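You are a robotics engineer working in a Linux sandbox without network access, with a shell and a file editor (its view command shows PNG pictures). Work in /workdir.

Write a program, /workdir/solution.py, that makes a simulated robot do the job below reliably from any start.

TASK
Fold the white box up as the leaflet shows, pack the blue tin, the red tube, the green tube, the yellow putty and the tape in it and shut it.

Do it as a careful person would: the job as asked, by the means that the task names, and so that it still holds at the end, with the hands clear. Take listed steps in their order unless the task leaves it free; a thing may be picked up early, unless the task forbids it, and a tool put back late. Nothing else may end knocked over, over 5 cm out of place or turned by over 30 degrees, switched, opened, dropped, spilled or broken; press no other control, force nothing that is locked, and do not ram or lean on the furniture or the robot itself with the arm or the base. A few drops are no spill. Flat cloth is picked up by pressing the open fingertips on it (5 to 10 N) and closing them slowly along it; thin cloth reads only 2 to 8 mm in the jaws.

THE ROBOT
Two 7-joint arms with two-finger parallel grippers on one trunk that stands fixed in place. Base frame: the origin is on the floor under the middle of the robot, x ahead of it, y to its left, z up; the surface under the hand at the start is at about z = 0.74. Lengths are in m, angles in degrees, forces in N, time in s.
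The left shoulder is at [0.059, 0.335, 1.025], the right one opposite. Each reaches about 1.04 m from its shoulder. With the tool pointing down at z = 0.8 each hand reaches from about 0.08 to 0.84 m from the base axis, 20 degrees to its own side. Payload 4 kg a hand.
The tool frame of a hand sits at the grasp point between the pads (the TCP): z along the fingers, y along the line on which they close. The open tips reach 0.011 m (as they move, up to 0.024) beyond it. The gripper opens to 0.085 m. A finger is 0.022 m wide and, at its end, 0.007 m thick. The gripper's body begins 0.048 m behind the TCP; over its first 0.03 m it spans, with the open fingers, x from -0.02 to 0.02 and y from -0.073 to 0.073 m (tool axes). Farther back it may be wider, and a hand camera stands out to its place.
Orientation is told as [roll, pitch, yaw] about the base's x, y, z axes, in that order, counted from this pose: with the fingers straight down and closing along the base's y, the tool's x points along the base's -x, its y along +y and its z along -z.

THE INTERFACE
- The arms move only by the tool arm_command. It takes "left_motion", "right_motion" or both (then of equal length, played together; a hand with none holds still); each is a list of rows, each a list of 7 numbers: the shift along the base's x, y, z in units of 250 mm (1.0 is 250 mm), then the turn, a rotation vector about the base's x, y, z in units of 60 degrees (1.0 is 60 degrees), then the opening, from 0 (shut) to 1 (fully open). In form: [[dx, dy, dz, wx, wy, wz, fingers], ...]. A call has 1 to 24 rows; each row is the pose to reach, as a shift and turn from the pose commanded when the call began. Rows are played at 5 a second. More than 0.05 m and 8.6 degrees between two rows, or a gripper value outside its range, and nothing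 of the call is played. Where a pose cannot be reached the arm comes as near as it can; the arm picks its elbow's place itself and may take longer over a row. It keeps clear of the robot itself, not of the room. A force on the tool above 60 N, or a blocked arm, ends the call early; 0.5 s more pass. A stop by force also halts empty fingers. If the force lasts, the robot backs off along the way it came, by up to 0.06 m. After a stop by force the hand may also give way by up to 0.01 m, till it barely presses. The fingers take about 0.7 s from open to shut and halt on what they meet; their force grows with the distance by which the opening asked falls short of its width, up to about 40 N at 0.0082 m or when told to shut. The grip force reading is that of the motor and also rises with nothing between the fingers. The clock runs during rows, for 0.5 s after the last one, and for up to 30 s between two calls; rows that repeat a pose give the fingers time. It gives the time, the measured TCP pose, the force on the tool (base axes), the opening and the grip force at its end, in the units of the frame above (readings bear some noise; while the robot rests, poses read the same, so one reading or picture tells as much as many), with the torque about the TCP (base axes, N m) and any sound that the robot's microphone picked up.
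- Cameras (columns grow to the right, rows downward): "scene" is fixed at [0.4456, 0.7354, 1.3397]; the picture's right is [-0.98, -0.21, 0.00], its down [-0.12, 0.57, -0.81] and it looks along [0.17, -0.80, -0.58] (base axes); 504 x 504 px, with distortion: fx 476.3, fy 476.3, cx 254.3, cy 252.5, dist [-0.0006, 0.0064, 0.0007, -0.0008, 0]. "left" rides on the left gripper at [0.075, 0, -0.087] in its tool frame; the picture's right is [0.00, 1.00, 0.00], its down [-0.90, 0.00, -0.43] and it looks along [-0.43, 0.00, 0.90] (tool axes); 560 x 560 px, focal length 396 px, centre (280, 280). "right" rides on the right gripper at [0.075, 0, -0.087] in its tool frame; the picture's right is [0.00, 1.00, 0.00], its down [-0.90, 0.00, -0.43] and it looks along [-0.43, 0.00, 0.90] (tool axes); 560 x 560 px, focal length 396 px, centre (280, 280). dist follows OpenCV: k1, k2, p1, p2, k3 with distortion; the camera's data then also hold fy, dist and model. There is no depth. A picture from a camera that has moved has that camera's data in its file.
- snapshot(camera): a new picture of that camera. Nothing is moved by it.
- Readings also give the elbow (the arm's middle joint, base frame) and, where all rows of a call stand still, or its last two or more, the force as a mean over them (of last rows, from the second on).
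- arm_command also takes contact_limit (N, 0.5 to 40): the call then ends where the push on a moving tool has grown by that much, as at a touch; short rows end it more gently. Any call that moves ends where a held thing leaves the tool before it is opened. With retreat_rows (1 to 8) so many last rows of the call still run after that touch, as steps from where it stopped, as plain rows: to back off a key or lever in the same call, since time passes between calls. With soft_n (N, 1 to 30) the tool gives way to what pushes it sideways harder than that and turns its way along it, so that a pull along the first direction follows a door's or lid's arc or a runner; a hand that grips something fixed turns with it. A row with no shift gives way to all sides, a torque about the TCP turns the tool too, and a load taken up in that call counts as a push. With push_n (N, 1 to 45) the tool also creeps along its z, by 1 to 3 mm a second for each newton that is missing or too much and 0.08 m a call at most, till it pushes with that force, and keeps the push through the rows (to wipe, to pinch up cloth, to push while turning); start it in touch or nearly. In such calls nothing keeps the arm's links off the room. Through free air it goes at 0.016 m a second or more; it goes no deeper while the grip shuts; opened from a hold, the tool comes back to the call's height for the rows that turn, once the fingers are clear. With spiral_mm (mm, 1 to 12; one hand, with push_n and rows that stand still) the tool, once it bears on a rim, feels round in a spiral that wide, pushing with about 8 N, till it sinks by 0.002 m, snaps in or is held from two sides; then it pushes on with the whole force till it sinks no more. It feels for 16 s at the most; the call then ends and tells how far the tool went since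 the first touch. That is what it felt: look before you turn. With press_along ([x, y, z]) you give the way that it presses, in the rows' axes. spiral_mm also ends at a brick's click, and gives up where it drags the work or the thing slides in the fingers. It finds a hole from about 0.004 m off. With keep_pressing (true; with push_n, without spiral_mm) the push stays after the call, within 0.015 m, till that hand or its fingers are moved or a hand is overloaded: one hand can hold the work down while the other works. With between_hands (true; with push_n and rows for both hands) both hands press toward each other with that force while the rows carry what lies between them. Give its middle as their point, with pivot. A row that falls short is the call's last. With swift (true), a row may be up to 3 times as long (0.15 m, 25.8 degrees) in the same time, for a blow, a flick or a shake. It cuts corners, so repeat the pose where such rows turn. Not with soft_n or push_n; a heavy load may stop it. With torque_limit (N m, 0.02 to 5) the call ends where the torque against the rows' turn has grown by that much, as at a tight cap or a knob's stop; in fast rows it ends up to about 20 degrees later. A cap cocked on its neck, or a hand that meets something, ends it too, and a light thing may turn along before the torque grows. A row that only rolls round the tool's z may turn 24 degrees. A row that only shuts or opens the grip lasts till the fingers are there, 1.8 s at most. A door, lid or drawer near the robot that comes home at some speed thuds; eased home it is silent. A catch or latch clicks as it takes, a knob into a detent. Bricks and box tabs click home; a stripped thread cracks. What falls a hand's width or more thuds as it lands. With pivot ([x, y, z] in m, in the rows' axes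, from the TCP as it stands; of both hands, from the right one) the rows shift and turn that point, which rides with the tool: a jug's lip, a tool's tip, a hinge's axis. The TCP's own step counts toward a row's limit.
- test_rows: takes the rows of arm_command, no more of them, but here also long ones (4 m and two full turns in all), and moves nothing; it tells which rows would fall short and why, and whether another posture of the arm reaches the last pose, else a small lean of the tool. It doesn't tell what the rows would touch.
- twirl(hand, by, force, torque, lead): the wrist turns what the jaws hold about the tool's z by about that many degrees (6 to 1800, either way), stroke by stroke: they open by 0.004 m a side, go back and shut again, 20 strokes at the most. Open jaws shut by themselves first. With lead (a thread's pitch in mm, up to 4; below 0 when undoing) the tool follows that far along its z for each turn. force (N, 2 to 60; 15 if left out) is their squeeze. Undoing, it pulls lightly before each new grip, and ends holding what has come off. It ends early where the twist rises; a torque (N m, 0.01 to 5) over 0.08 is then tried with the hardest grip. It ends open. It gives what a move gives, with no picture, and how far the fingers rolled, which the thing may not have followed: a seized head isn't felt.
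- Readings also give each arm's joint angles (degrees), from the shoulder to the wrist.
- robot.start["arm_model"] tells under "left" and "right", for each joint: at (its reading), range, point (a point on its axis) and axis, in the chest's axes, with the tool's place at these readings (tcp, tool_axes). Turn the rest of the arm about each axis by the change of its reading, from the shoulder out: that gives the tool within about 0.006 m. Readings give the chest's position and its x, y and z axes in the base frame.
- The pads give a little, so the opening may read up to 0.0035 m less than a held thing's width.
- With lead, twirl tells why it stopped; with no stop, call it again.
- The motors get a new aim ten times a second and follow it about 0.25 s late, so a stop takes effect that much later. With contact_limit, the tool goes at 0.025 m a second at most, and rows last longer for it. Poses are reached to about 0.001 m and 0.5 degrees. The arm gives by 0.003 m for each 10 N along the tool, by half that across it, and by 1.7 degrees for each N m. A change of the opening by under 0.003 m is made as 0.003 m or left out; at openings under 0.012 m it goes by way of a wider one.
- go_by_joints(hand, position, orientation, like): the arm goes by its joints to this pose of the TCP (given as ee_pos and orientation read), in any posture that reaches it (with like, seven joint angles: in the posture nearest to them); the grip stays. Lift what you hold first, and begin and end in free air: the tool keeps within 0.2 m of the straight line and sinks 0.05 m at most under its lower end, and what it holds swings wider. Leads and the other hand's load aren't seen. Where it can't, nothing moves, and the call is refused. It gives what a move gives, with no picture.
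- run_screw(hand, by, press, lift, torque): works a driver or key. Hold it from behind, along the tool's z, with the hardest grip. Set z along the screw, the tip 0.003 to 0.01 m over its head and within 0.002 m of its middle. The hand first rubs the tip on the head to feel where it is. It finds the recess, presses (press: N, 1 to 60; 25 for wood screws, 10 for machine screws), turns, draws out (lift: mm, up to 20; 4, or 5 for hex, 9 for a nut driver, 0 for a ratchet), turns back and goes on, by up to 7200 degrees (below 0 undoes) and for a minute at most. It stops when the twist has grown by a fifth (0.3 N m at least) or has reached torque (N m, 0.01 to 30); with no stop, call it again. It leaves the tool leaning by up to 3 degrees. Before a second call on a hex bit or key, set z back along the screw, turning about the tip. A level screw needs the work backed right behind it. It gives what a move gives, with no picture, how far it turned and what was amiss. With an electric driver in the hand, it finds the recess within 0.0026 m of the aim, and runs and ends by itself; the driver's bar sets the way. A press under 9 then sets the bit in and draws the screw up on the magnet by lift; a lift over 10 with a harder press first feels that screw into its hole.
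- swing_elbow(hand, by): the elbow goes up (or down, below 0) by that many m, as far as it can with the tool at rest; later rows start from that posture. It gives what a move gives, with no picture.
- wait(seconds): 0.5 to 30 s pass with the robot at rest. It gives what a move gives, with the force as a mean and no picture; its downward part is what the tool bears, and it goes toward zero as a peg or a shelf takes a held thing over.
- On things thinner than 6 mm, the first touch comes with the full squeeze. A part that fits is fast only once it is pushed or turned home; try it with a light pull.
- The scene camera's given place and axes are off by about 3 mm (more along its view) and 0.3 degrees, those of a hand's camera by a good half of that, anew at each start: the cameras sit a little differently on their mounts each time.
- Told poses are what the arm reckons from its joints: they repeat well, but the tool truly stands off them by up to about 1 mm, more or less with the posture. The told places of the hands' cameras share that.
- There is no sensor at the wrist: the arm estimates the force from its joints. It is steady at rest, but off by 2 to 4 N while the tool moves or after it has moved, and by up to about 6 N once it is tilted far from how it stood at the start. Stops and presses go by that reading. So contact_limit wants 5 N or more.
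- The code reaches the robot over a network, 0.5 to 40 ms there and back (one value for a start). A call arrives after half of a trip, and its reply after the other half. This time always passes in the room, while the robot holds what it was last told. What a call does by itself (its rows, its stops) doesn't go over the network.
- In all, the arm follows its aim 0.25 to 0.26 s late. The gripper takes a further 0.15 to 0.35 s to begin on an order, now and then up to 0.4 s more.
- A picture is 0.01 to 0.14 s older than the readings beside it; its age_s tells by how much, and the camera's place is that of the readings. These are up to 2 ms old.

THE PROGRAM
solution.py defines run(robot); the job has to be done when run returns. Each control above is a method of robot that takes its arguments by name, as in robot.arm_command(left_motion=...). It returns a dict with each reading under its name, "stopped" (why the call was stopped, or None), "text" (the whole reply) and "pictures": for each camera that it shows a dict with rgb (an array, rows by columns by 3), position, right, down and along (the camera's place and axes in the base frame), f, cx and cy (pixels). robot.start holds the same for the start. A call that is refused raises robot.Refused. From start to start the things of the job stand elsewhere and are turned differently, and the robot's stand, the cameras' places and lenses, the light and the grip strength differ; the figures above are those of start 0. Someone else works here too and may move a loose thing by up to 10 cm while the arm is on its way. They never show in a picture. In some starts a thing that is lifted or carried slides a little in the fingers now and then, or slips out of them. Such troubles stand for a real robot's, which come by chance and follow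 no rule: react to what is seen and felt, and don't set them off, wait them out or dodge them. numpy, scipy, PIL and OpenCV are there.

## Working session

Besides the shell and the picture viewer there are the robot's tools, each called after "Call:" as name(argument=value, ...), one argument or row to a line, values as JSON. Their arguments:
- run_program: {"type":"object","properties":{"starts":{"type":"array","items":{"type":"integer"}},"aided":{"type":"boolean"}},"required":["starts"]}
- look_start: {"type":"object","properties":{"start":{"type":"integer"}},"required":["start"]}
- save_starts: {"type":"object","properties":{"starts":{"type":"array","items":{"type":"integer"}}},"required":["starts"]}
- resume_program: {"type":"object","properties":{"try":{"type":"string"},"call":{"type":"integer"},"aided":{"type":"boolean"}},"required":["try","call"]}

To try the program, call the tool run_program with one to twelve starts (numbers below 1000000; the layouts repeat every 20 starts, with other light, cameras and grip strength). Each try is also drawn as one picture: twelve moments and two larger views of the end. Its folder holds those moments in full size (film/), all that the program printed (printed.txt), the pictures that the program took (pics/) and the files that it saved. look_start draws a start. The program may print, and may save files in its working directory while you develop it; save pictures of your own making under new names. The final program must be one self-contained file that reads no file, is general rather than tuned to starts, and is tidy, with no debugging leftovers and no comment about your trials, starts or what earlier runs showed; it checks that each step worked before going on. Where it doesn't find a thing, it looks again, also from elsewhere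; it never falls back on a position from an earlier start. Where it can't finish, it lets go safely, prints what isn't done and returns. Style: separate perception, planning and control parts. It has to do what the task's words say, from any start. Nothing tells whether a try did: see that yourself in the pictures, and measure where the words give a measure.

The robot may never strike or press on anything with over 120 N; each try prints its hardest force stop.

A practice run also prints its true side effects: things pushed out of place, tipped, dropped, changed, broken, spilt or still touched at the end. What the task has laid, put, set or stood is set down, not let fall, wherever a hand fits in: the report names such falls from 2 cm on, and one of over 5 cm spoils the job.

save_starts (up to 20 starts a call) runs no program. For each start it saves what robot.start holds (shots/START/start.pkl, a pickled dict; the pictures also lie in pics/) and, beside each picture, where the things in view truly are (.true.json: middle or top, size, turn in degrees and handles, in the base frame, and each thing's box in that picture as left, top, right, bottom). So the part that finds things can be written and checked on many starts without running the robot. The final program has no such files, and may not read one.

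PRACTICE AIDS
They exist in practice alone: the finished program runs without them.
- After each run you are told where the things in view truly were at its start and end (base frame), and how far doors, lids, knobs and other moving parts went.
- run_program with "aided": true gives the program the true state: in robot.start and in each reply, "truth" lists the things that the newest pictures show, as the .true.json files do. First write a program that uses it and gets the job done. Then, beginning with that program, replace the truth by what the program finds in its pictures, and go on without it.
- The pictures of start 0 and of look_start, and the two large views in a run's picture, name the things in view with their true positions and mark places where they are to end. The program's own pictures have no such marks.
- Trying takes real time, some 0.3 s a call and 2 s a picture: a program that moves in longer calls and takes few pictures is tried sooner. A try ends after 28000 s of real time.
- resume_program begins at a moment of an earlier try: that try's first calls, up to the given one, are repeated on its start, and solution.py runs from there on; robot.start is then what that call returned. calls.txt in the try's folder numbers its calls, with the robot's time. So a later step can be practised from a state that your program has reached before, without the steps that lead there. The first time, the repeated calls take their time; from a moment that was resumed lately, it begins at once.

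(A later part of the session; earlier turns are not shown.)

Call:
run_program(
  starts=[140,142,146,149,151,155],
  aided=true,
)

```text
start 140: the program ran to its end; ended at 1228 s after 728 calls; force stops 0; side effects: kit tin was dropped, not set down; kit red was dropped, not set down; kit green was dropped, not set down; blue tin was let fall 6 cm into its place; red tube was let fall 6 cm into its place; green tube was let fall 6 cm into its place; picture: runs/059_start140/film.png
truly, at the start (base frame, m): white box middle [0.667, 0.048, 0.741], turned 143.0 degrees; blue tin middle [0.655, 0.324, 0.749], turned -92.0 degrees; white box inside top [0.666, 0.046, 0.742], turned 143.0 degrees; red tube middle [0.53, 0.303, 0.748], turned -18.0 degrees; green tube middle [0.503, -0.265, 0.748], turned -8.0 degrees; yellow putty middle [0.624, -0.333, 0.748], turned -124.0 degrees; tape middle [0.665, -0.253, 0.749], turned 2.0 degrees; white box lid flap middle [0.493, -0.18, 0.741], turned to 0.0 degrees (shut 90.0, open 0.0); white box lid middle [0.548, -0.108, 0.741], turned to 0.0 degrees (shut 90.0, open 0.0); white box left lid wing middle [0.622, -0.169, 0.741], turned to 0.0 degrees (shut 90.0, open 0.0); white box right lid wing middle [0.47, -0.052, 0.741], turned to 0.0 degrees (shut 90.0, open 0.0); white box right back ear middle [0.523, 0.032, 0.741], turned to 0.0 degrees (shut 90.0, open 0.0); white box right side middle [0.583, 0.112, 0.741], turned to -0.0 degrees (shut 90.0, open 0.0); white box back wall middle [0.606, -0.032, 0.741], turned to -0.0 degrees (shut 90.0, open 0.0); white box left back ear middle [0.69, -0.095, 0.741], turned to 0.0 degrees (shut 90.0, open 0.0); white box right front ear middle [0.645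, 0.192, 0.741], turned to -0.0 degrees (shut 90.0, open 0.0)
truly, at the end (base frame, m): white box middle [0.509, 0.083, 0.741], turned -179.0 degrees; blue tin middle [0.504, 0.123, 0.751], turned -179.0 degrees; white box inside top [0.509, 0.082, 0.742], turned -179.0 degrees; red tube middle [0.476, 0.059, 0.75], turned -24.0 degrees; green tube middle [0.54, 0.019, 0.75], turned 4.0 degrees; yellow putty middle [0.559, 0.048, 0.751], turned -178.0 degrees; tape middle [0.557, 0.099, 0.761], turned -171.0 degrees; white box lid flap middle [0.513, -0.157, 0.86], turned to 55.1 degrees (shut 90.0, open 0.0); white box left lid wing middle [0.591, -0.086, 0.821], turned to 85.6 degrees (shut 90.0, open 0.0); white box lid middle [0.512, -0.095, 0.803], turned to -0.7 degrees (shut 90.0, open 0.0); white box right lid wing middle [0.434, -0.089, 0.821], turned to 87.7 degrees (shut 90.0, open 0.0); white box wall top middle [0.508, 0.157, 0.79], turned to 82.4 degrees (shut 90.0, open 0.0); white box inner wall middle [0.508, 0.153, 0.767], turned to 96.7 degrees (shut 90.0, open 0.0); white box front wall middle [0.508, 0.159, 0.766], turned to 89.5 degrees (shut 90.0, open 0.0); white box left front ear middle [0.56, 0.157, 0.766], turned to 89.6 degrees (shut 90.0, open 0.0); white box right side middle [0.427, 0.082, 0.766], turned to 88.9 degrees (shut 90.0, open 0.0)
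truly, parts that move: white box lid flap turns from 90 (shut) to 0 (open) degrees: 0 at the start, 0 to 109.7 on the way, 55.1 at the end; white box lid turns from 90 (shut) to 0 (open) degrees: 0 at the start, -0.9 to 2.7 on the way, -0.7 at the end; white box left lid wing turns from 90 (shut) to 0 (open) degrees: 0 at the start, 0 to 143.4 on the way, 85.6 at the end; white box right lid wing turns from 90 (shut) to 0 (open) degrees: 0 at the start, 0 to 146.9 on the way, 87.7 at the end; white box right back ear turns from 90 (shut) to 0 (open) degrees: 0 at the start, -12.7 to 154.3 on the way, 91.4 at the end; white box right side turns from 90 (shut) to 0 (open) degrees: -0 at the start, -0 to 141.9 on the way, 88.9 at the end; white box back wall turns from 90 (shut) to 0 (open) degrees: -0 at the start, -2.1 to 90.5 on the way, 31.6 at the end; white box left back ear turns from 90 (shut) to 0 (open) degrees: 0 at the start, -17.5 to 150.6 on the way, 83.7 at the end

start 142: the program crashed; ended at 1333 s after 777 calls; force stops 0; side effects: yellow putty was let fall 3 cm into its place; picture: runs/059_start142/film.png
truly, at the start (base frame, m): white box middle [0.392, -0.035, 0.741], turned -1.0 degrees; blue tin middle [0.469, 0.357, 0.749], turned -51.0 degrees; white box inside top [0.392, -0.034, 0.742], turned -1.0 degrees; red tube middle [0.319, 0.32, 0.748], turned 2.0 degrees; green tube middle [0.426, -0.308, 0.748], turned 13.0 degrees; yellow putty middle [0.531, -0.31, 0.748], turned 142.0 degrees; tape middle [0.615, -0.345, 0.749], turned 118.0 degrees; white box right lid wing middle [0.49, 0.163, 0.741], turned to 0.0 degrees (shut 90.0, open 0.0); white box right back ear middle [0.498, 0.063, 0.741], turned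 to 0.0 degrees (shut 90.0, open 0.0); white box lid middle [0.394, 0.16, 0.741], turned to 0.0 degrees (shut 90.0, open 0.0); white box lid flap middle [0.395, 0.252, 0.741], turned to 0.0 degrees (shut 90.0, open 0.0); white box inner wall middle [0.39, -0.189, 0.741], turned to -0.0 degrees (shut 90.0, open 0.0); white box back wall middle [0.393, 0.065, 0.741], turned to -0.0 degrees (shut 90.0, open 0.0); white box wall top middle [0.39, -0.162, 0.741], turned to -0.0 degrees (shut 90.0, open 0.0); easel upright middle [0.427, -0.465, 0.748], turned -90.0 degrees; white box right front ear middle [0.496, -0.138, 0.741], turned to -0.0 degrees (shut 90.0, open 0.0)
truly, at the end (base frame, m): white box middle [0.379, -0.083, 0.741], turned 0.0 degrees; blue tin middle [0.353, -0.125, 0.751], turned -179.0 degrees; white box inside top [0.379, -0.082, 0.742], turned 0.0 degrees; red tube middle [0.357, -0.068, 0.75], turned 0.0 degrees; green tube middle [0.359, -0.03, 0.75], turned 1.0 degrees; yellow putty middle [0.413, -0.115, 0.759], turned 3.0 degrees; tape middle [0.435, -0.103, 0.765], turned 118.0 degrees; white box wall top middle [0.378, -0.156, 0.79], turned to 86.8 degrees (shut 90.0, open 0.0); white box inner wall middle [0.378, -0.153, 0.766], turned to 92.4 degrees (shut 90.0, open 0.0); white box front wall middle [0.378, -0.159, 0.766], turned to 89.4 degrees (shut 90.0, open 0.0); white box left side middle [0.297, -0.083, 0.766], turned to 89.1 degrees (shut 90.0, open 0.0); white box right front ear middle [0.431, -0.156, 0.766], turned to 89.6 degrees (shut 90.0, open 0.0); cream window mount middle [0.353, 0.543, 0.755], turned -90.0 degrees; white box right side middle [0.46, -0.084, 0.766], turned to 89.1 degrees (shut 90.0, open 0.0);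 white box left back ear middle [0.324, -0.011, 0.766], turned to 90.1 degrees (shut 90.0, open 0.0); sheet rest middle [0.353, 0.543, 0.747], turned -90.0 degrees
truly, parts that move: white box right lid wing turns from 90 (shut) to 0 (open) degrees: 0 at the start, 0 to 143.8 on the way, 85.8 at the end; white box right back ear turns from 90 (shut) to 0 (open) degrees: 0 at the start, -18.2 to 151.3 on the way, 89.7 at the end; white box lid turns from 90 (shut) to 0 (open) degrees: 0 at the start, -0.9 to 2.9 on the way, -0.6 at the end; white box lid flap turns from 90 (shut) to 0 (open) degrees: 0 at the start, -0.4 to 109.3 on the way, 55.3 at the end; white box inner wall turns from 90 (shut) to 0 (open) degrees: -0 at the start, -0 to 124.7 on the way, 92.4 at the end; white box back wall turns from 90 (shut) to 0 (open) degrees: -0 at the start, -1.8 to 90.5 on the way, 31.9 at the end; white box wall top turns from 90 (shut) to 0 (open) degrees: -0 at the start, -3.6 to 90.4 on the way, 86.8 at the end; white box right front ear turns from 90 (shut) to 0 (open) degrees: -0 at the start, -18.2 to 140.2 on the way, 89.6 at the end
Traceback (most recent call last):
  File "solution.py", line 1841, in run
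    try: _run0(Spy(robot))
         ~~~~~^^^^^^^^^^^^
  File "solution.py", line 1640, in run
    job.attempt(to_do[0])
    ~~~~~~~~~~~^^^^^^^^^^
  File "solution.py", line 1888, in _attempt
    try: _attempt0(self, stage)
         ~~~~~~~~~^^^^^^^^^^^^^
  File "solution.py", line 1597, in attempt
    stage.action()
    ~~~~~~~~~~~~^^
  File "solution.py", line 1827, in g
    try: return f(self, *a, **k)
                ~^^^^^^^^^^^^^^^
  File "solution.py", line 1325, in pack
    self.carry(name, self.parking_plan)
    ~~~~~~~~~~^^^^^^^^^^^^^^^^^^^^^^^^^
  File "solution.py", line 1304, in carry
    carry = self.approach(name, planner)
  File "solution.py", line 1261, in approach
    carry = planner(name)
  File "solution.py", line 1242, in parking_plan
    return plan_carry(thing, parking_places(thing, room, self.zone, self.edge), turns, True, room, self.box)
  File "solution.py", line 873, in plan_carry
    options += [(start, grip, gap) for gap in (12, 8, 5) if room_for(grip.pose(start, gap), room, box)][:1]
                                                            ~~~~~~~~^^^^^^^^^^^^^^^^^^^^^^^^^^^^^^^^^^
  File "solution.py", line 863, in room_for
    return (sample(room, fingers[fingers[:, 2] < 26, :2] - MAP_ORIGIN).min() > 2
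            ~~~~~~^^^^^^^^^^^^^^^^^^^^^^^^^^^^^^^^^^^^^^^^^^^^^^^^^^^^
  File "solution.py", line 328, in sample
    flat = pixels.reshape(len(pixels), -1, 2)
ValueError: cannot reshape array of size 0 into shape (0,newaxis,2)

start 146: the program ran to its end; ended at 1267 s after 739 calls; force stops 0; side effects: kit tin was dropped, not set down; blue tin was let fall 5 cm into its place; green tube was let fall 4 cm into its place; picture: runs/059_start146/film.png
truly, at the start (base frame, m): white box middle [0.415, 0.098, 0.741], turned -170.0 degrees; blue tin middle [0.665, 0.04, 0.749], turned -12.0 degrees; white box inside top [0.415, 0.097, 0.742], turned -170.0 degrees; red tube middle [0.377, 0.305, 0.748], turned -10.0 degrees; green tube middle [0.412, -0.293, 0.748], turned 7.0 degrees; yellow putty middle [0.747, -0.278, 0.748], turned -171.0 degrees; tape middle [0.633, -0.128, 0.749], turned -149.0 degrees; white box left side middle [0.519, 0.117, 0.741], turned to -0.0 degrees (shut 90.0, open 0.0); white box left front ear middle [0.501, 0.217, 0.741], turned to -0.0 degrees (shut 90.0, open 0.0); white box lid flap middle [0.465, -0.184, 0.741], turned to 0.0 degrees (shut 90.0, open 0.0); white box front wall middle [0.398, 0.197, 0.741], turned to -0.0 degrees (shut 90.0, open 0.0); white box wall top middle [0.393, 0.224, 0.741], turned to -0.0 degrees (shut 90.0, open 0.0); white box left back ear middle [0.536, 0.019, 0.741], turned to 0.0 degrees (shut 90.0, open 0.0); white box inner wall middle [0.388, 0.25, 0.741], turned to -0.0 degrees (shut 90.0, open 0.0); easel upright middle [0.477, -0.415, 0.748], turned -90.0 degrees; white box lid middle [0.449, -0.094, 0.741], turned to 0.0 degrees (shut 90.0, open 0.0)
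truly, at the end (base frame, m): white box middle [0.412, 0.081, 0.741], turned 178.0 degrees; blue tin middle [0.452, 0.106, 0.751], turned -10.0 degrees; white box inside top [0.412, 0.079, 0.742], turned 178.0 degrees; red tube middle [0.391, 0.067, 0.75], turned -3.0 degrees; green tube middle [0.446, 0.016, 0.75], turned -2.0 degrees; yellow putty middle [0.461, 0.044, 0.751], turned 175.0 degrees; tape middle [0.461, 0.101, 0.769], turned -144.0 degrees; white box lid flap middle [0.405, -0.16, 0.86], turned to 55.2 degrees (shut 90.0, open 0.0); white box left lid wing middle [0.486, -0.093, 0.821], turned to 85.3 degrees (shut 90.0, open 0.0); white box lid middle [0.407, -0.097, 0.803], turned to -1.0 degrees (shut 90.0, open 0.0); white box right lid wing middle [0.329, -0.088, 0.821], turned to 87.4 degrees (shut 90.0, open 0.0); white box wall top middle [0.414, 0.154, 0.79], turned to 86.1 degrees (shut 90.0, open 0.0); white box inner wall middle [0.414, 0.15, 0.766], turned to 93.1 degrees (shut 90.0, open 0.0); white box front wall middle [0.414, 0.157, 0.766], turned to 89.4 degrees (shut 90.0, open 0.0); white box left front ear middle [0.467, 0.152, 0.766], turned to 89.6 degrees (shut 90.0, open 0.0); white box right side middle [0.33, 0.083, 0.766], turned to 89.0 degrees (shut 90.0, open 0.0)
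truly, parts that move: white box left side turns from 90 (shut) to 0 (open) degrees: -0 at the start, -0 to 143 on the way, 89 at the end; white box left front ear turns from 90 (shut) to 0 (open) degrees: -0 at the start, -14.9 to 140.8 on the way, 89.6 at the end; white box lid flap turns from 90 (shut) to 0 (open) degrees: 0 at the start, 0 to 109.6 on the way, 55.2 at the end; white box front wall turns from 90 (shut) to 0 (open) degrees: -0 at the start, -1.8 to 90.8 on the way, 89.4 at the end; white box wall top turns from 90 (shut) to 0 (open) degrees: -0 at the start, -3.3 to 89.6 on the way, 86.1 at the end; white box left back ear turns from 90 (shut) to 0 (open) degrees: 0 at the start, -14.9 to 151.8 on the way, 84.1 at the end; white box inner wall turns from 90 (shut) to 0 (open) degrees: -0 at the start, -0 to 123.3 on the way, 93.1 at the end; white box lid turns from 90 (shut) to 0 (open) degrees: 0 at the start, -1 to 2.9 on the way, -1 at the end

start 149: the program ran to its end; ended at 1848 s after 1181 calls; force stops 1, the hardest at 60 N; side effects: none; picture: runs/059_start149/film.png
truly, at the start (base frame, m): white box middle [0.435, 0.039, 0.741], turned -179.0 degrees; blue tin middle [0.528, 0.34, 0.749], turned 142.0 degrees; white box inside top [0.435, 0.037, 0.742], turned -179.0 degrees; red tube middle [0.368, 0.287, 0.748], turned 13.0 degrees; green tube middle [0.438, -0.324, 0.748], turned 13.0 degrees; yellow putty middle [0.602, -0.138, 0.748], turned 39.0 degrees; tape middle [0.603, -0.275, 0.749], turned 104.0 degrees; white box lid flap middle [0.441, -0.248, 0.741], turned to 0.0 degrees (shut 90.0, open 0.0); white box left lid wing middle [0.535, -0.158, 0.741], turned to 0.0 degrees (shut 90.0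, open 0.0); white box lid middle [0.439, -0.157, 0.741], turned to 0.0 degrees (shut 90.0, open 0.0); white box right lid wing middle [0.343, -0.162, 0.741], turned to 0.0 degrees (shut 90.0, open 0.0); white box left front ear middle [0.539, 0.143, 0.741], turned to -0.0 degrees (shut 90.0, open 0.0); white box inner wall middle [0.432, 0.193, 0.741], turned to -0.0 degrees (shut 90.0, open 0.0); white box wall top middle [0.433, 0.166, 0.741], turned to -0.0 degrees (shut 90.0, open 0.0); white box back wall middle [0.437, -0.061, 0.741], turned to -0.0 degrees (shut 90.0, open 0.0); white box front wall middle [0.433, 0.139, 0.741], turned to -0.0 degrees (shut 90.0, open 0.0)
truly, at the end (base frame, m): white box middle [0.444, 0.043, 0.741], turned -90.0 degrees; blue tin middle [0.396, 0.056, 0.767], turned 98.0 degrees; white box inside top [0.446, 0.043, 0.742], turned -90.0 degrees; red tube middle [0.35, 0.205, 0.748], turned 4.0 degrees; green tube middle [0.508, 0.046, 0.75], turned 87.0 degrees; yellow putty middle [0.498, 0.105, 0.764], turned 8.0 degrees; tape middle [0.428, 0.102, 0.751], turned -112.0 degrees; white box lid flap middle [0.686, 0.044, 0.859], turned to 53.5 degrees (shut 90.0, open 0.0); white box left lid wing middle [0.616, 0.122, 0.82], turned to 85.7 degrees (shut 90.0, open 0.0); white box lid middle [0.623, 0.044, 0.803], turned to -0.8 degrees (shut 90.0, open 0.0); white box right lid wing middle [0.616, -0.035, 0.821], turned to 87.1 degrees (shut 90.0, open 0.0); white box wall top middle [0.371, 0.043, 0.79], turned to 87.2 degrees (shut 90.0, open 0.0); box leaflet middle [0.769, 0.048, 0.873], turned -93.0 degrees; white box inner wall middle [0.374, 0.043, 0.766], turned to 91.9 degrees (shut 90.0, open 0.0); white box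 front wall middle [0.368, 0.043, 0.766], turned to 89.4 degrees (shut 90.0, open 0.0); white box right side middle [0.444, -0.039, 0.766], turned to 89.1 degrees (shut 90.0, open 0.0)
truly, parts that move: white box lid flap turns from 90 (shut) to 0 (open) degrees: 0 at the start, 0 to 106.2 on the way, 53.5 at the end; white box left lid wing turns from 90 (shut) to 0 (open) degrees: 0 at the start, 0 to 143.8 on the way, 85.7 at the end; white box lid turns from 90 (shut) to 0 (open) degrees: 0 at the start, -1 to 2.9 on the way, -0.8 at the end; white box right lid wing turns from 90 (shut) to 0 (open) degrees: 0 at the start, 0 to 146.9 on the way, 87.1 at the end; white box left front ear turns from 90 (shut) to 0 (open) degrees: -0 at the start, -18.7 to 141 on the way, 89.6 at the end; white box inner wall turns from 90 (shut) to 0 (open) degrees: -0 at the start, -0 to 123.6 on the way, 91.9 at the end; white box wall top turns from 90 (shut) to 0 (open) degrees: -0 at the start, -3.1 to 91.1 on the way, 87.2 at the end; white box back wall turns from 90 (shut) to 0 (open) degrees: -0 at the start, -1.9 to 90.5 on the way, 31.3 at the end

start 151: the program ran to its end; ended at 1522 s after 957 calls; force stops 0; side effects: red tube was let fall 4 cm into its place; tape was let fall 3 cm into its place; picture: runs/059_start151/film.png
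truly, at the start (base frame, m): white box middle [0.557, -0.008, 0.741], turned 179.0 degrees; blue tin middle [0.444, 0.359, 0.749], turned 71.0 degrees; white box inside top [0.557, -0.009, 0.742], turned 179.0 degrees; red tube middle [0.549, 0.207, 0.748], turned -21.0 degrees; green tube middle [0.531, -0.379, 0.748], turned -6.0 degrees; yellow putty middle [0.736, -0.324, 0.748], turned 80.0 degrees; tape middle [0.725, -0.13, 0.749], turned -3.0 degrees; white box inner wall middle [0.561, 0.146, 0.741], turned to -0.0 degrees (shut 90.0, open 0.0); white box wall top middle [0.56, 0.119, 0.741], turned to -0.0 degrees (shut 90.0, open 0.0); white box front wall middle [0.559, 0.092, 0.741], turned to -0.0 degrees (shut 90.0, open 0.0); white box right front ear middle [0.454, 0.096, 0.741], turned to -0.0 degrees (shut 90.0, open 0.0); white box right lid wing middle [0.456, -0.204, 0.741], turned to 0.0 degrees (shut 90.0, open 0.0); white box lid flap middle [0.55, -0.295, 0.741], turned to 0.0 degrees (shut 90.0, open 0.0); white box lid middle [0.552, -0.203, 0.741], turned to 0.0 degrees (shut 90.0, open 0.0); white box left front ear middle [0.665, 0.091, 0.741], turned to -0.0 degrees (shut 90.0, open 0.0); white box right back ear middle [0.449, -0.105, 0.741], turned to 0.0 degrees (shut 90.0, open 0.0)
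truly, at the end (base frame, m): white box middle [0.458, 0.094, 0.741], turned 179.0 degrees; blue tin middle [0.441, 0.129, 0.751], turned 179.0 degrees; white box inside top [0.458, 0.093, 0.742], turned 179.0 degrees; red tube middle [0.492, 0.198, 0.748], turned 7.0 degrees; green tube middle [0.439, 0.022, 0.754], turned 1.0 degrees; yellow putty middle [0.507, 0.054, 0.751], turned -1.0 degrees; tape middle [0.558, 0.049, 0.761], turned 89.0 degrees; white box lid flap middle [0.454, -0.151, 0.854], turned to 52.6 degrees (shut 90.0, open 0.0); white box left lid wing middle [0.535, -0.081, 0.817], turned to 84.5 degrees (shut 90.0, open 0.0); white box lid middle [0.455, -0.086, 0.8], turned to -0.7 degrees (shut 90.0, open 0.0); white box right lid wing middle [0.378, -0.079, 0.818], turned to 88.3 degrees (shut 90.0, open 0.0); white box wall top middle [0.459, 0.167, 0.79], turned to 84.1 degrees (shut 90.0, open 0.0); white box inner wall middle [0.459, 0.164, 0.766], turned to 95.0 degrees (shut 90.0, open 0.0); white box front wall middle [0.459, 0.17, 0.766], turned to 89.5 degrees (shut 90.0, open 0.0); white box left front ear middle [0.512, 0.167, 0.766], turned to 89.6 degrees (shut 90.0, open 0.0); white box right side middle [0.378, 0.096, 0.766], turned to 91.6 degrees (shut 90.0, open 0.0)
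truly, parts that move: white box inner wall turns from 90 (shut) to 0 (open) degrees: -0 at the start, -0 to 123.9 on the way, 95 at the end; white box wall top turns from 90 (shut) to 0 (open) degrees: -0 at the start, -3.9 to 88.1 on the way, 84.1 at the end; white box front wall turns from 90 (shut) to 0 (open) degrees: -0 at the start, -2.4 to 91.3 on the way, 89.5 at the end; white box right front ear turns from 90 (shut) to 0 (open) degrees: -0 at the start, -18.2 to 145.4 on the way, 89.6 at the end; white box right lid wing turns from 90 (shut) to 0 (open) degrees: 0 at the start, 0 to 147.9 on the way, 88.3 at the end; white box lid flap turns from 90 (shut) to 0 (open) degrees: 0 at the start, 0 to 104.9 on the way, 52.6 at the end; white box lid turns from 90 (shut) to 0 (open) degrees: 0 at the start, -0.9 to 2.9 on the way, -0.7 at the end; white box left front ear turns from 90 (shut) to 0 (open) degrees: -0 at the start, -17.2 to 139.6 on the way, 89.6 at the end

start 155: the program ran to its end; ended at 1363 s after 791 calls; force stops 0; side effects: kit tin was dropped, not set down; blue tin was let fall 5 cm into its place; red tube was let fall 5 cm into its place; picture: runs/059_start155/film.png
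truly, at the start (base frame, m): white box middle [0.675, 0.008, 0.741], turned 143.0 degrees; blue tin middle [0.672, 0.226, 0.749], turned 132.0 degrees; white box inside top [0.674, 0.007, 0.742], turned 143.0 degrees; red tube middle [0.556, 0.215, 0.748], turned -19.0 degrees; green tube middle [0.544, -0.317, 0.748], turned 8.0 degrees; yellow putty middle [0.646, -0.398, 0.748], turned -97.0 degrees; tape middle [0.739, -0.224, 0.749], turned -85.0 degrees; white box lid flap middle [0.502, -0.22, 0.741], turned to 0.0 degrees (shut 90.0, open 0.0); white box right side middle [0.591, 0.072, 0.741], turned to -0.0 degrees (shut 90.0, open 0.0); white box lid middle [0.557, -0.148, 0.741], turned to 0.0 degrees (shut 90.0, open 0.0); white box right back ear middle [0.531, -0.007, 0.741], turned to 0.0 degrees (shut 90.0, open 0.0); white box left lid wing middle [0.632, -0.208, 0.741], turned to 0.0 degrees (shut 90.0, open 0.0); white box right lid wing middle [0.479, -0.092, 0.741], turned to 0.0 degrees (shut 90.0, open 0.0); white box right front ear middle [0.652, 0.153, 0.741], turned to -0.0 degrees (shut 90.0, open 0.0); white box back wall middle [0.615, -0.071, 0.741], turned to -0.0 degrees (shut 90.0, open 0.0); frame thumb nut middle [0.598, 0.38, 0.746], turned -90.0 degrees
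truly, at the end (base frame, m): white box middle [0.512, 0.081, 0.741], turned 179.0 degrees; blue tin middle [0.507, 0.121, 0.751], turned 176.0 degrees; white box inside top [0.512, 0.08, 0.742], turned 179.0 degrees; red tube middle [0.547, 0.019, 0.75], turned -6.0 degrees; green tube middle [0.486, 0.042, 0.75], turned 24.0 degrees; yellow putty middle [0.558, 0.048, 0.751], turned 175.0 degrees; tape middle [0.561, 0.102, 0.761], turned -112.0 degrees; white box lid flap middle [0.508, -0.164, 0.854], turned to 52.8 degrees (shut 90.0, open 0.0); white box left lid wing middle [0.588, -0.094, 0.817], turned to 85.1 degrees (shut 90.0, open 0.0); white box lid middle [0.509, -0.099, 0.8], turned to -0.7 degrees (shut 90.0, open 0.0); white box right lid wing middle [0.431, -0.092, 0.818], turned to 86.8 degrees (shut 90.0, open 0.0); white box wall top middle [0.513, 0.154, 0.79], turned to 84.4 degrees (shut 90.0, open 0.0); white box inner wall middle [0.513, 0.151, 0.766], turned to 94.7 degrees (shut 90.0, open 0.0); white box front wall middle [0.513, 0.157, 0.766], turned to 89.4 degrees (shut 90.0, open 0.0); white box right front ear middle [0.46, 0.155, 0.766], turned to 89.6 degrees (shut 90.0, open 0.0); white box left front ear middle [0.565, 0.153, 0.766], turned to 89.6 degrees (shut 90.0, open 0.0)
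truly, parts that move: white box lid flap turns from 90 (shut) to 0 (open) degrees: 0 at the start, 0 to 105.5 on the way, 52.8 at the end; white box right side turns from 90 (shut) to 0 (open) degrees: -0 at the start, -0 to 141.3 on the way, 88.9 at the end; white box lid turns from 90 (shut) to 0 (open) degrees: 0 at the start, -0.8 to 2.5 on the way, -0.7 at the end; white box right back ear turns from 90 (shut) to 0 (open) degrees: 0 at the start, -11.4 to 153.2 on the way, 90.2 at the end; white box left lid wing turns from 90 (shut) to 0 (open) degrees: 0 at the start, 0 to 142.7 on the way, 85.1 at the end; white box right lid wing turns from 90 (shut) to 0 (open) degrees: 0 at the start, 0 to 145.8 on the way, 86.8 at the end; white box right front ear turns from 90 (shut) to 0 (open) degrees: -0 at the start, -11.4 to 144.2 on the way, 89.6 at the end; white box back wall turns from 90 (shut) to 0 (open) degrees: -0 at the start, -1.8 to 90.5 on the way, 29.5 at the end
```

```bash
cd /workdir; python3 dev/sum.py
```

```text
######## 059_start140
survey flip 1.0 box [666.5  47.6 142.7] err [-0.7 -0.7  0. ] edge 398.1 [l_wing 29] c gR c (92,11,179.3/0) (92,11,179.2/0) [l_far_side 93] . [l_flap 119]
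  ~~ descent l [ -93. -146. 4.] 1.8 from far front ear
 . . [l_inner_wall 162] .
[sides 187]
  ~~ descent r [-142. 55. 4.] 5.0 from far side
 . [ears 230] . NS=81 NFE=85 NBE=85 FS=82 FFE=83 FBE=82 [roll_front 283] . TOP=19(24) [tuck_front 313]
  ~~ descent r [ 55. -69. 38.] 0.6 from wall top
 CLICK+CLICK . TOP=85(90) [shift_tray 353]
  ~~ descent l [-43. -74. 24.] 0.4 from inner wall
 .
[back 366] . e[0.3 2.4 -0.3] BACK~62(35) NBE=92 FBE=90 [lid_flaps 422] . BACK~32 FLAP=55 NW=88 FW=86
[blue 458] c bL
  DROP from [ 18. -35. 54.] -> blue tin at u5 v-39 z11 yaw -180 tilt 0
 .
[blue 483] [red 483] c rL
  DROP from [ -1. -21. 63.] -> red tube at u35 v29 z10 yaw -28 tilt 10
 . [red 508]
  TROUBLE in pack : the red tube is not in the box call 508
 . [red 518]
  TROUBLE in pack : the red tube is not in the box call 518
 .
  GAVE UP red tube at u35 v28 z10 yaw -28 tilt 10 call 528
 [green 528] c gR
  DROP from [-32. 63. 63.] -> green tube at u-29 v66 z10 yaw 10 tilt 10
 . [green 554]
  TROUBLE in pack : the green tube is not in the box call 554
 . [green 564]
  TROUBLE in pack : the green tube is not in the box call 564
 .
  GAVE UP green tube at u-30 v66 z10 yaw 10 tilt 10 call 574
 [yellow 574] c yR
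  DROP from [-133. 82. 62.] -> yellow putty at u-147 v88 z8 yaw -168 tilt 0
 . [yellow 600]
  close right yellow putty None views 4
 c yR c z11 err 3.7 3.3 -1x4 [tape 654] c tR
  DROP from [-47. -21. 61.] -> tape at u-48 v-14 z21 yaw -172 tilt 150
 . [tape 680]
[check_packing 680] . [red 686]
  TROUBLE in pack : the red tube is not in the box call 686
 .
[check_packing 696] . [red 702]
  TROUBLE in pack : the red tube is not in the box call 702
 .
[check_packing 712] . [red 718]
  TROUBLE in pack : the red tube is not in the box call 718
 .
  Stopped: the red tube is not in the box. Not done: see that all is packed, shut the lid
 [end 728 real 660 cpu 55]
######## 059_start142
survey flip -1.0 box [391.8  35.1 180.7] err [-0.1 -0.7 -0.1] edge 248.5 [l_wing 28] c rR c (93,30,180.2/0) (93,30,180.2/0) [l_far_side 90] . [l_flap 115] . [l_inner_wall 140]
  ~~ descent l [ -94. -145. 4.] 1.5 from far front ear
 . .
[sides 182]
  ~~ descent r [-142. 57. 4.] 5.3 from far side
 . [ears 223] . NS=82 NFE=84 NBE=83 FS=82 FFE=83 FBE=83 [roll_front 275] !left . e[-2.6 0.6 0.5] [tuck_front 305]
  ~~ descent r [ 55. -69. 38.] 0.6 from near front ear
 CLICK+CLICK . [shift_tray 344]
  ~~ descent l [-43. -73. 24.] 0.2 from wall top
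 .
[back 357] . BACK~62(35) NBE=91 FBE=90 [lid_flaps 411] . BACK~32 FLAP=55 NW=88 FW=86
[blue 447] c bR
  DROP from [-113. 62. 54.] -> blue tin at u-128 v64 z9 yaw 147 tilt 0
 .
[blue 473]
  close right blue tin None views 4
 c bLg8 !left
  TROUBLE in pack : stopped in row 5 (right hand): the held thing left the tool call 541
 .
[blue 554] c bLg8 c c bL c [red 587] c rR !left
  DROP from [ 6. 17. 63.] -> red tube at u-116 v411 z8 yaw 19 tilt 10
 . [red 615]
  close right red tube None views 4
 c rR c [green 660] c gL
  DROP from [ -37. -122. 62.] -> green tube at u-25 v-159 z8 yaw -11 tilt 10
 . [green 686] c gL c [yellow 702] cx2 yL
  DROP from [-64. 1. 62.] -> yellow putty at u-33 v-28 z21 yaw -2 tilt 148
 . [yellow 732] [tape 732] c tL
  DROP from [-105. -95. 61.] -> tape at u-126 v-121 z9 yaw -100 tilt 0
 . [tape 757] c tL cx2
solution.py", line 873, in plan_carry
    options += [(start, grip, gap) for gap in (12, 8, 5) if room_for(grip.pose(start, gap), room, box)][:1]
                                                            ~~~~~~~~^^^^^^^^^^^^^^^^^^^^^^^^^^^^^^^^^^
  File "solution.py", line 863, in room_for
    return (sample(room, fingers[fingers[:, 2] < 26, :2] - MAP_ORIGIN).min() > 2
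            ~~~~~~^^^^^^^^^^^^^^^^^^^^^^^^^^^^^^^^^^^^^^^^^^^^^^^^^^^^
  File "solution.py", line 328, in sample
    flat = pixels.reshape(len(pixels), -1, 2)
ValueError: cannot reshape array of size 0 into shape (0,newaxis,2)
######## 059_start146
survey flip 1.0 box [414.9  98.4 190.1] err [ 0.6 -0.1  0.1] edge 299.4 [l_wing 28] c rL c c gR c (91,18,179.6/0) (91,18,179.6/0) [l_far_side 107] . [l_flap 133]
  ~~ descent l [ -94. -146. 4.] 2.1 from far front ear
 . . [l_inner_wall 177] .
[sides 202] . [ears 245] . NS=82 NFE=84 NBE=84 FS=82 FFE=83 FBE=83 [roll_front 297] . [tuck_front 326]
  ~~ descent r [ 54. -69. 38.] 0.6 from near front ear
 CLICK+CLICK . [shift_tray 366]
  ~~ descent l [-43. -74. 24.] 0.2 from inner wall
 .
[back 379] . BACK~61(35) NBE=90 FBE=90 [lid_flaps 434] . BACK~32 FLAP=55 NW=87 FW=85
[blue 470] c bL
  DROP from [-21. -24. 54.] -> blue tin at u-42 v-22 z11 yaw -5 tilt 0
 .
[blue 495]
  TROUBLE in pack : the blue tin is not in the box call 495
 .
[blue 505]
  TROUBLE in pack : the blue tin is not in the box call 505
 .
  GAVE UP blue tin at u-38 v-23 z11 yaw -4 tilt 0 call 515
 [red 515] c rL
  DROP from [ 12. -98. 63.] -> red tube at u53 v-117 z8 yaw 42 tilt 10
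 . [red 540] c rLg5 c [green 556] c gR
  DROP from [-50. 67. 63.] -> green tube at u-42 v63 z29 yaw -1 tilt 36
 . [green 583]
  TROUBLE in pack : the green tube is not in the box call 583
 . [green 593]
  TROUBLE in pack : the green tube is not in the box call 593
 .
  GAVE UP green tube at u-42 v64 z29 yaw -1 tilt 36 call 603
 [yellow 603] c yR
  DROP from [-99. 64. 62.] -> yellow putty at u-121 v75 z8 yaw 179 tilt 0
 . [yellow 629] c yL cx2 [tape 649] c tR
  DROP from [-99. 34. 61.] -> tape at u-115 v53 z9 yaw -170 tilt 0
 . [tape 674] c tLg8 c
[check_packing 690] .
[blue 697]
  TROUBLE in pack : the blue tin is not in the box call 697
 .
[check_packing 707] .
[blue 713]
  TROUBLE in pack : the blue tin is not in the box call 713
 .
[check_packing 723] .
[blue 729]
  TROUBLE in pack : the blue tin is not in the box call 729
 .
  Stopped: the blue tin is not in the box. Not done: see that all is packed, shut the lid
 [end 739 real 695 cpu 55]
######## 059_start149
survey flip 1.0 box [435.3  38.8 181.1] err [-0.  -1.   0.1] edge 249.4 [l_wing 28] c rL c c gR c (92,31,180.1/0) (93,31,180.1/0) [l_far_side 107] . [l_flap 132] . [l_inner_wall 157]
  ~~ descent l [ -93. -146. 4.] 1.8 from far front ear
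 . .
[sides 200]
  ~~ descent r [-142. 56. 4.] 5.5 from far side
 . [ears 241] . NS=81 NFE=84 NBE=83 FS=82 FFE=83 FBE=82 [roll_front 292] !left . [tuck_front 322]
  ~~ descent r [ 55. -69. 38.] 0.5 from wall top
 CLICK+CLICK . [shift_tray 361]
  ~~ descent l [-42. -74. 24.] 0.5 from inner wall
 .
[back 374] . BACK~61(35) NBE=90 FBE=90 [lid_flaps 428] . BACK~32 FLAP=54 NW=87 FW=86
[blue 463] c bL
  DROP from [ 18. -35. 54.] -> blue tin at u-11 v-43 z27 yaw 9 tilt 90
 .
[blue 488]
  close left blue tin None views 4
  TROUBLE in pack : the blue tin is not to be seen call 546
 .
[blue 556]
  close left blue tin None views 4
  TROUBLE in pack : the blue tin is not to be seen call 614
 .
  GAVE UP blue tin at u-13 v-47 z27 yaw 9 tilt 90 call 624
 [red 624] c rL
  DROP from [ -1. -119. 62.] -> red tube at u28 v-124 z8 yaw 4 tilt 10
 . [red 649]
  TROUBLE in pack : the red tube is not in the box call 649
 . [red 659]
  TROUBLE in pack : the red tube is not in the box call 659
 .
  GAVE UP red tube at u28 v-124 z8 yaw 4 tilt 10 call 669
 [green 669] c gR
  DROP from [-13. 59. 63.] -> green tube at u-5 v65 z10 yaw -3 tilt 10
 . [green 695]
  TROUBLE in pack : the green tube is not in the box call 695
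 . [green 705]
  TROUBLE in pack : the green tube is not in the box call 705
 .
  GAVE UP green tube at u-5 v65 z10 yaw -3 tilt 10 call 715
 [yellow 715] c yR
  DROP from [-49. 39. 62.] -> yellow putty at u-63 v54 z24 yaw -65 tilt 90
 . [yellow 740]
  close right yellow putty None views 4
  TROUBLE in pack : the yellow putty is not to be seen call 798
 . [yellow 808]
  close right yellow putty None views 4
  TROUBLE in pack : the yellow putty is not to be seen call 866
 .
  GAVE UP yellow putty at u-63 v55 z24 yaw -65 tilt 90 call 876
 [tape 876] c tR
  DROP from [-64. -2. 61.] -> tape at u-139 v23 z9 yaw 124 tilt 180
 . [tape 902]
  close right tape None views 4
 c tL
  !! stopped in row 8 (left hand): the force on the tool passed its limit at 60 N
  TROUBLE in pack : stopped in row 8 (left hand): the force on the tool passed its limit at 60 N call 941
 . [tape 955] c tLg8 c
[check_packing 971]
  ~~ hand gap 6 at row 11/17 {'left': ([478. , 73.3, 270.3, 226. , -2.1, -3.4, 85. ]), 'right': ([641.3, 3.9, 270.3, -81. , -13.3, -7.3, 85. ])}
  LOOKED 3 times
  look BAD None true 195 43 270.2/0 err [19.4 -0.6 0.3] t=1616
[blue 1003]
  ~~ hand gap 5 at row 1/16 {'right': ([ 621.4, -8.5, 248.8, -105.6, -11.7, -7.7, 85. ])}
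  close left blue tin None views 4
  !! left hand out of reach, approached as far as the arm can: row 16 (row 16: the arm would meet the other arm; short by 0.01 m and 1.0 degrees)
  TROUBLE in pack : a pose is out of reach call 1020
 .
[check_packing 1031] .
[blue 1037]
  ~~ hand gap 8 at row 1/16 {'right': ([ 587.6, 1.9, 248.8, -100.7, -8.5, -6.1, 85. ])}
  close left blue tin None views 4
  ~~ hand gap 4 at row 4/17 {'left': ([436.1, 74.2, 270.3, 230.8, -1.7, -3.4, 85. ]), 'right': ([598. , 20.8, 270.3, -76.2, -10.1, -6. , 85. ])}
  TROUBLE in pack : the blue tin is not to be seen call 1096
 .
[check_packing 1106] .
[blue 1112]
  ~~ hand gap 8 at row 1/16 {'right': ([ 587.5, 1.9, 248.8, -100.6, -8.5, -6.1, 85. ])}
  close left blue tin None views 4
  ~~ hand gap 4 at row 4/17 {'left': ([436.2, 74. , 270.3, 230.9, -1.7, -3.4, 85. ]), 'right': ([598. , 21. , 270.3, -76.1, -10.1, -6. , 85. ])}
  TROUBLE in pack : the blue tin is not to be seen call 1171
 .
  Stopped: the blue tin is not to be seen. Not done: see that all is packed, shut the lid
 [end 1181 real 945 cpu 76]
######## 059_start151
survey flip 1.0 box [557.   -7.9 178.6] err [ 0.5 -0.9  0. ] edge 349.8 [l_wing 28] c rL c (91,7,179.7/0) (92,7,179.7/0) [l_far_side 90] . [l_flap 116] . [l_inner_wall 141]
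  ~~ descent l [ -94. -145. 4.] 1.6 from far front ear
 . .
[sides 184]
  ~~ descent r [-143. 55. 4.] 6.4 from far side
 . [ears 227] . NS=82 NFE=86 NBE=83 FS=81 FFE=82 FBE=83 [roll_front 279] . [tuck_front 309]
  ~~ descent r [ 55. -70. 38.] 0.2 from inner wall
 CLICK+CLICK . [shift_tray 349]
  ~~ descent l [-44. -73. 24.] 0.1 from wall top
 .
[back 362] . BACK~61(35) NBE=89 FBE=90 [lid_flaps 416] . BACK~31 FLAP=53 NW=88 FW=85
[blue 452] c bL
  DROP from [ 18. -54. 54.] -> blue tin at u43 v-153 z9 yaw -40 tilt 180
 .
[blue 477] c bL c [red 493] c rL
  DROP from [-57. -77. 63.] -> red tube at u-36 v-99 z8 yaw -6 tilt 10
 . [red 519]
  TROUBLE in pack : the red tube is not in the box call 519
 . [red 529]
  TROUBLE in pack : the red tube is not in the box call 529
 .
  GAVE UP red tube at u-36 v-100 z8 yaw -6 tilt 10 call 539
 [green 539] c gR
  DROP from [-125. 82. 63.] -> green tube at u-123 v113 z8 yaw 10 tilt 10
 . [green 565]
  close right green tube None views 4
 c gR c c gR c [yellow 626] c yR
  TROUBLE in pack : the yellow putty is not in the jaws call 636
 . NBE~99(89) [yellow 649] cx2 c yR[0, 7] c c yR
  DROP from [-116. 73. 62.] -> yellow putty at u-145 v87 z8 yaw 6 tilt 0
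 . NBE~99(89) [yellow 702]
  close right yellow putty None views 4
 c yL c [tape 746] c tR
  DROP from [-64. -3. 61.] -> tape at u-99 v46 z21 yaw 90 tilt 90
 . NBE~98(89) [tape 773]
  close right tape None views 4
  TROUBLE in pack : the tape is not to be seen call 831
 . NBE~98(89) [tape 841]
  close right tape None views 4
  TROUBLE in pack : the tape is not to be seen call 899
 . NBE~98(89)
  GAVE UP tape at u-99 v44 z21 yaw 90 tilt 90 call 909
[check_packing 909] . NBE~98(89) [red 915]
  TROUBLE in pack : the red tube is not in the box call 915
 . NBE~98(89)
[check_packing 925] . NBE~98(89) [red 931]
  TROUBLE in pack : the red tube is not in the box call 931
 . NBE~98(89)
[check_packing 941] . NBE~98(89) [red 947]
  TROUBLE in pack : the red tube is not in the box call 947
 . NBE~98(89)
  Stopped: the red tube is not in the box. Not done: see that all is packed, shut the lid
 [end 957 real 787 cpu 63]
######## 059_start155
survey flip 1.0 box [674.9   8.2 143. ] err [ 0.4 -0.1 -0.2] edge 399.0 [l_wing 29] c bL c c rR[-9, -7] c c gR c . . [l_far_side 129] . [l_flap 155]
  ~~ descent l [ -93. -145. 4.] 1.6 from far front ear
 . . [l_inner_wall 197]
  SHORT {'INNER': 8}
 . INNER~16(8)
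[sides 223]
  ~~ descent r [-141. 55. 4.] 4.6 from far side
 . [ears 266] . NS=81 NFE=85 NBE=83 FS=81 FFE=83 FBE=82 [roll_front 319] . [tuck_front 349]
  ~~ descent r [ 56. -69. 38.] 0.4 from inner wall
 CLICK+CLICK . [shift_tray 389]
  ~~ descent l [-43. -73. 24.] 0.1 from far front ear
 .
[back 402] . BACK~61(35) NBE=91 FBE=88 [lid_flaps 458] . BACK~31 FLAP=53 NW=87 FW=85
[blue 494] c bL
  TROUBLE in pack : the blue tin is not in the jaws call 503
 .
[blue 516] cx4 c bL
  DROP from [ 18. -35. 54.] -> blue tin at u4 v-39 z11 yaw 178 tilt 0
 .
[blue 557] [red 557] c rR
  DROP from [-69. 49. 63.] -> red tube at u-35 v61 z10 yaw -3 tilt 10
 . [red 583]
  TROUBLE in pack : the red tube is not in the box call 583
 . [red 593]
  TROUBLE in pack : the red tube is not in the box call 593
 .
  GAVE UP red tube at u-35 v61 z10 yaw -3 tilt 10 call 603
 [green 603] c gR
  DROP from [-107. 78. 63.] -> green tube at u-100 v86 z13 yaw 2 tilt 32
 . [green 629] c gR c z13 err -4.3 0.6 -0 [yellow 645] c yR
  DROP from [-100. 64. 62.] -> yellow putty at u-105 v66 z8 yaw -176 tilt 0
 . [yellow 672] c yLg5 c z11 err 6.6 -0.6 -0
  TROUBLE in pack : the yellow putty is not in the box call 688
 . [yellow 700] [tape 700] c tR
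  DROP from [-81. 16. 61.] -> tape at u-106 v43 z9 yaw -102 tilt 0
 . [tape 726] c tL c z21 err 4.6 -0.2 0
[check_packing 742] . [red 749]
  TROUBLE in pack : the red tube is not in the box call 749
 .
[check_packing 759] . [red 765]
  TROUBLE in pack : the red tube is not in the box call 765
 .
[check_packing 775] . [red 781]
  TROUBLE in pack : the red tube is not in the box call 781
 .
  Stopped: the red tube is not in the box. Not done: see that all is packed, shut the lid
 [end 791 real 707 cpu 56]
```

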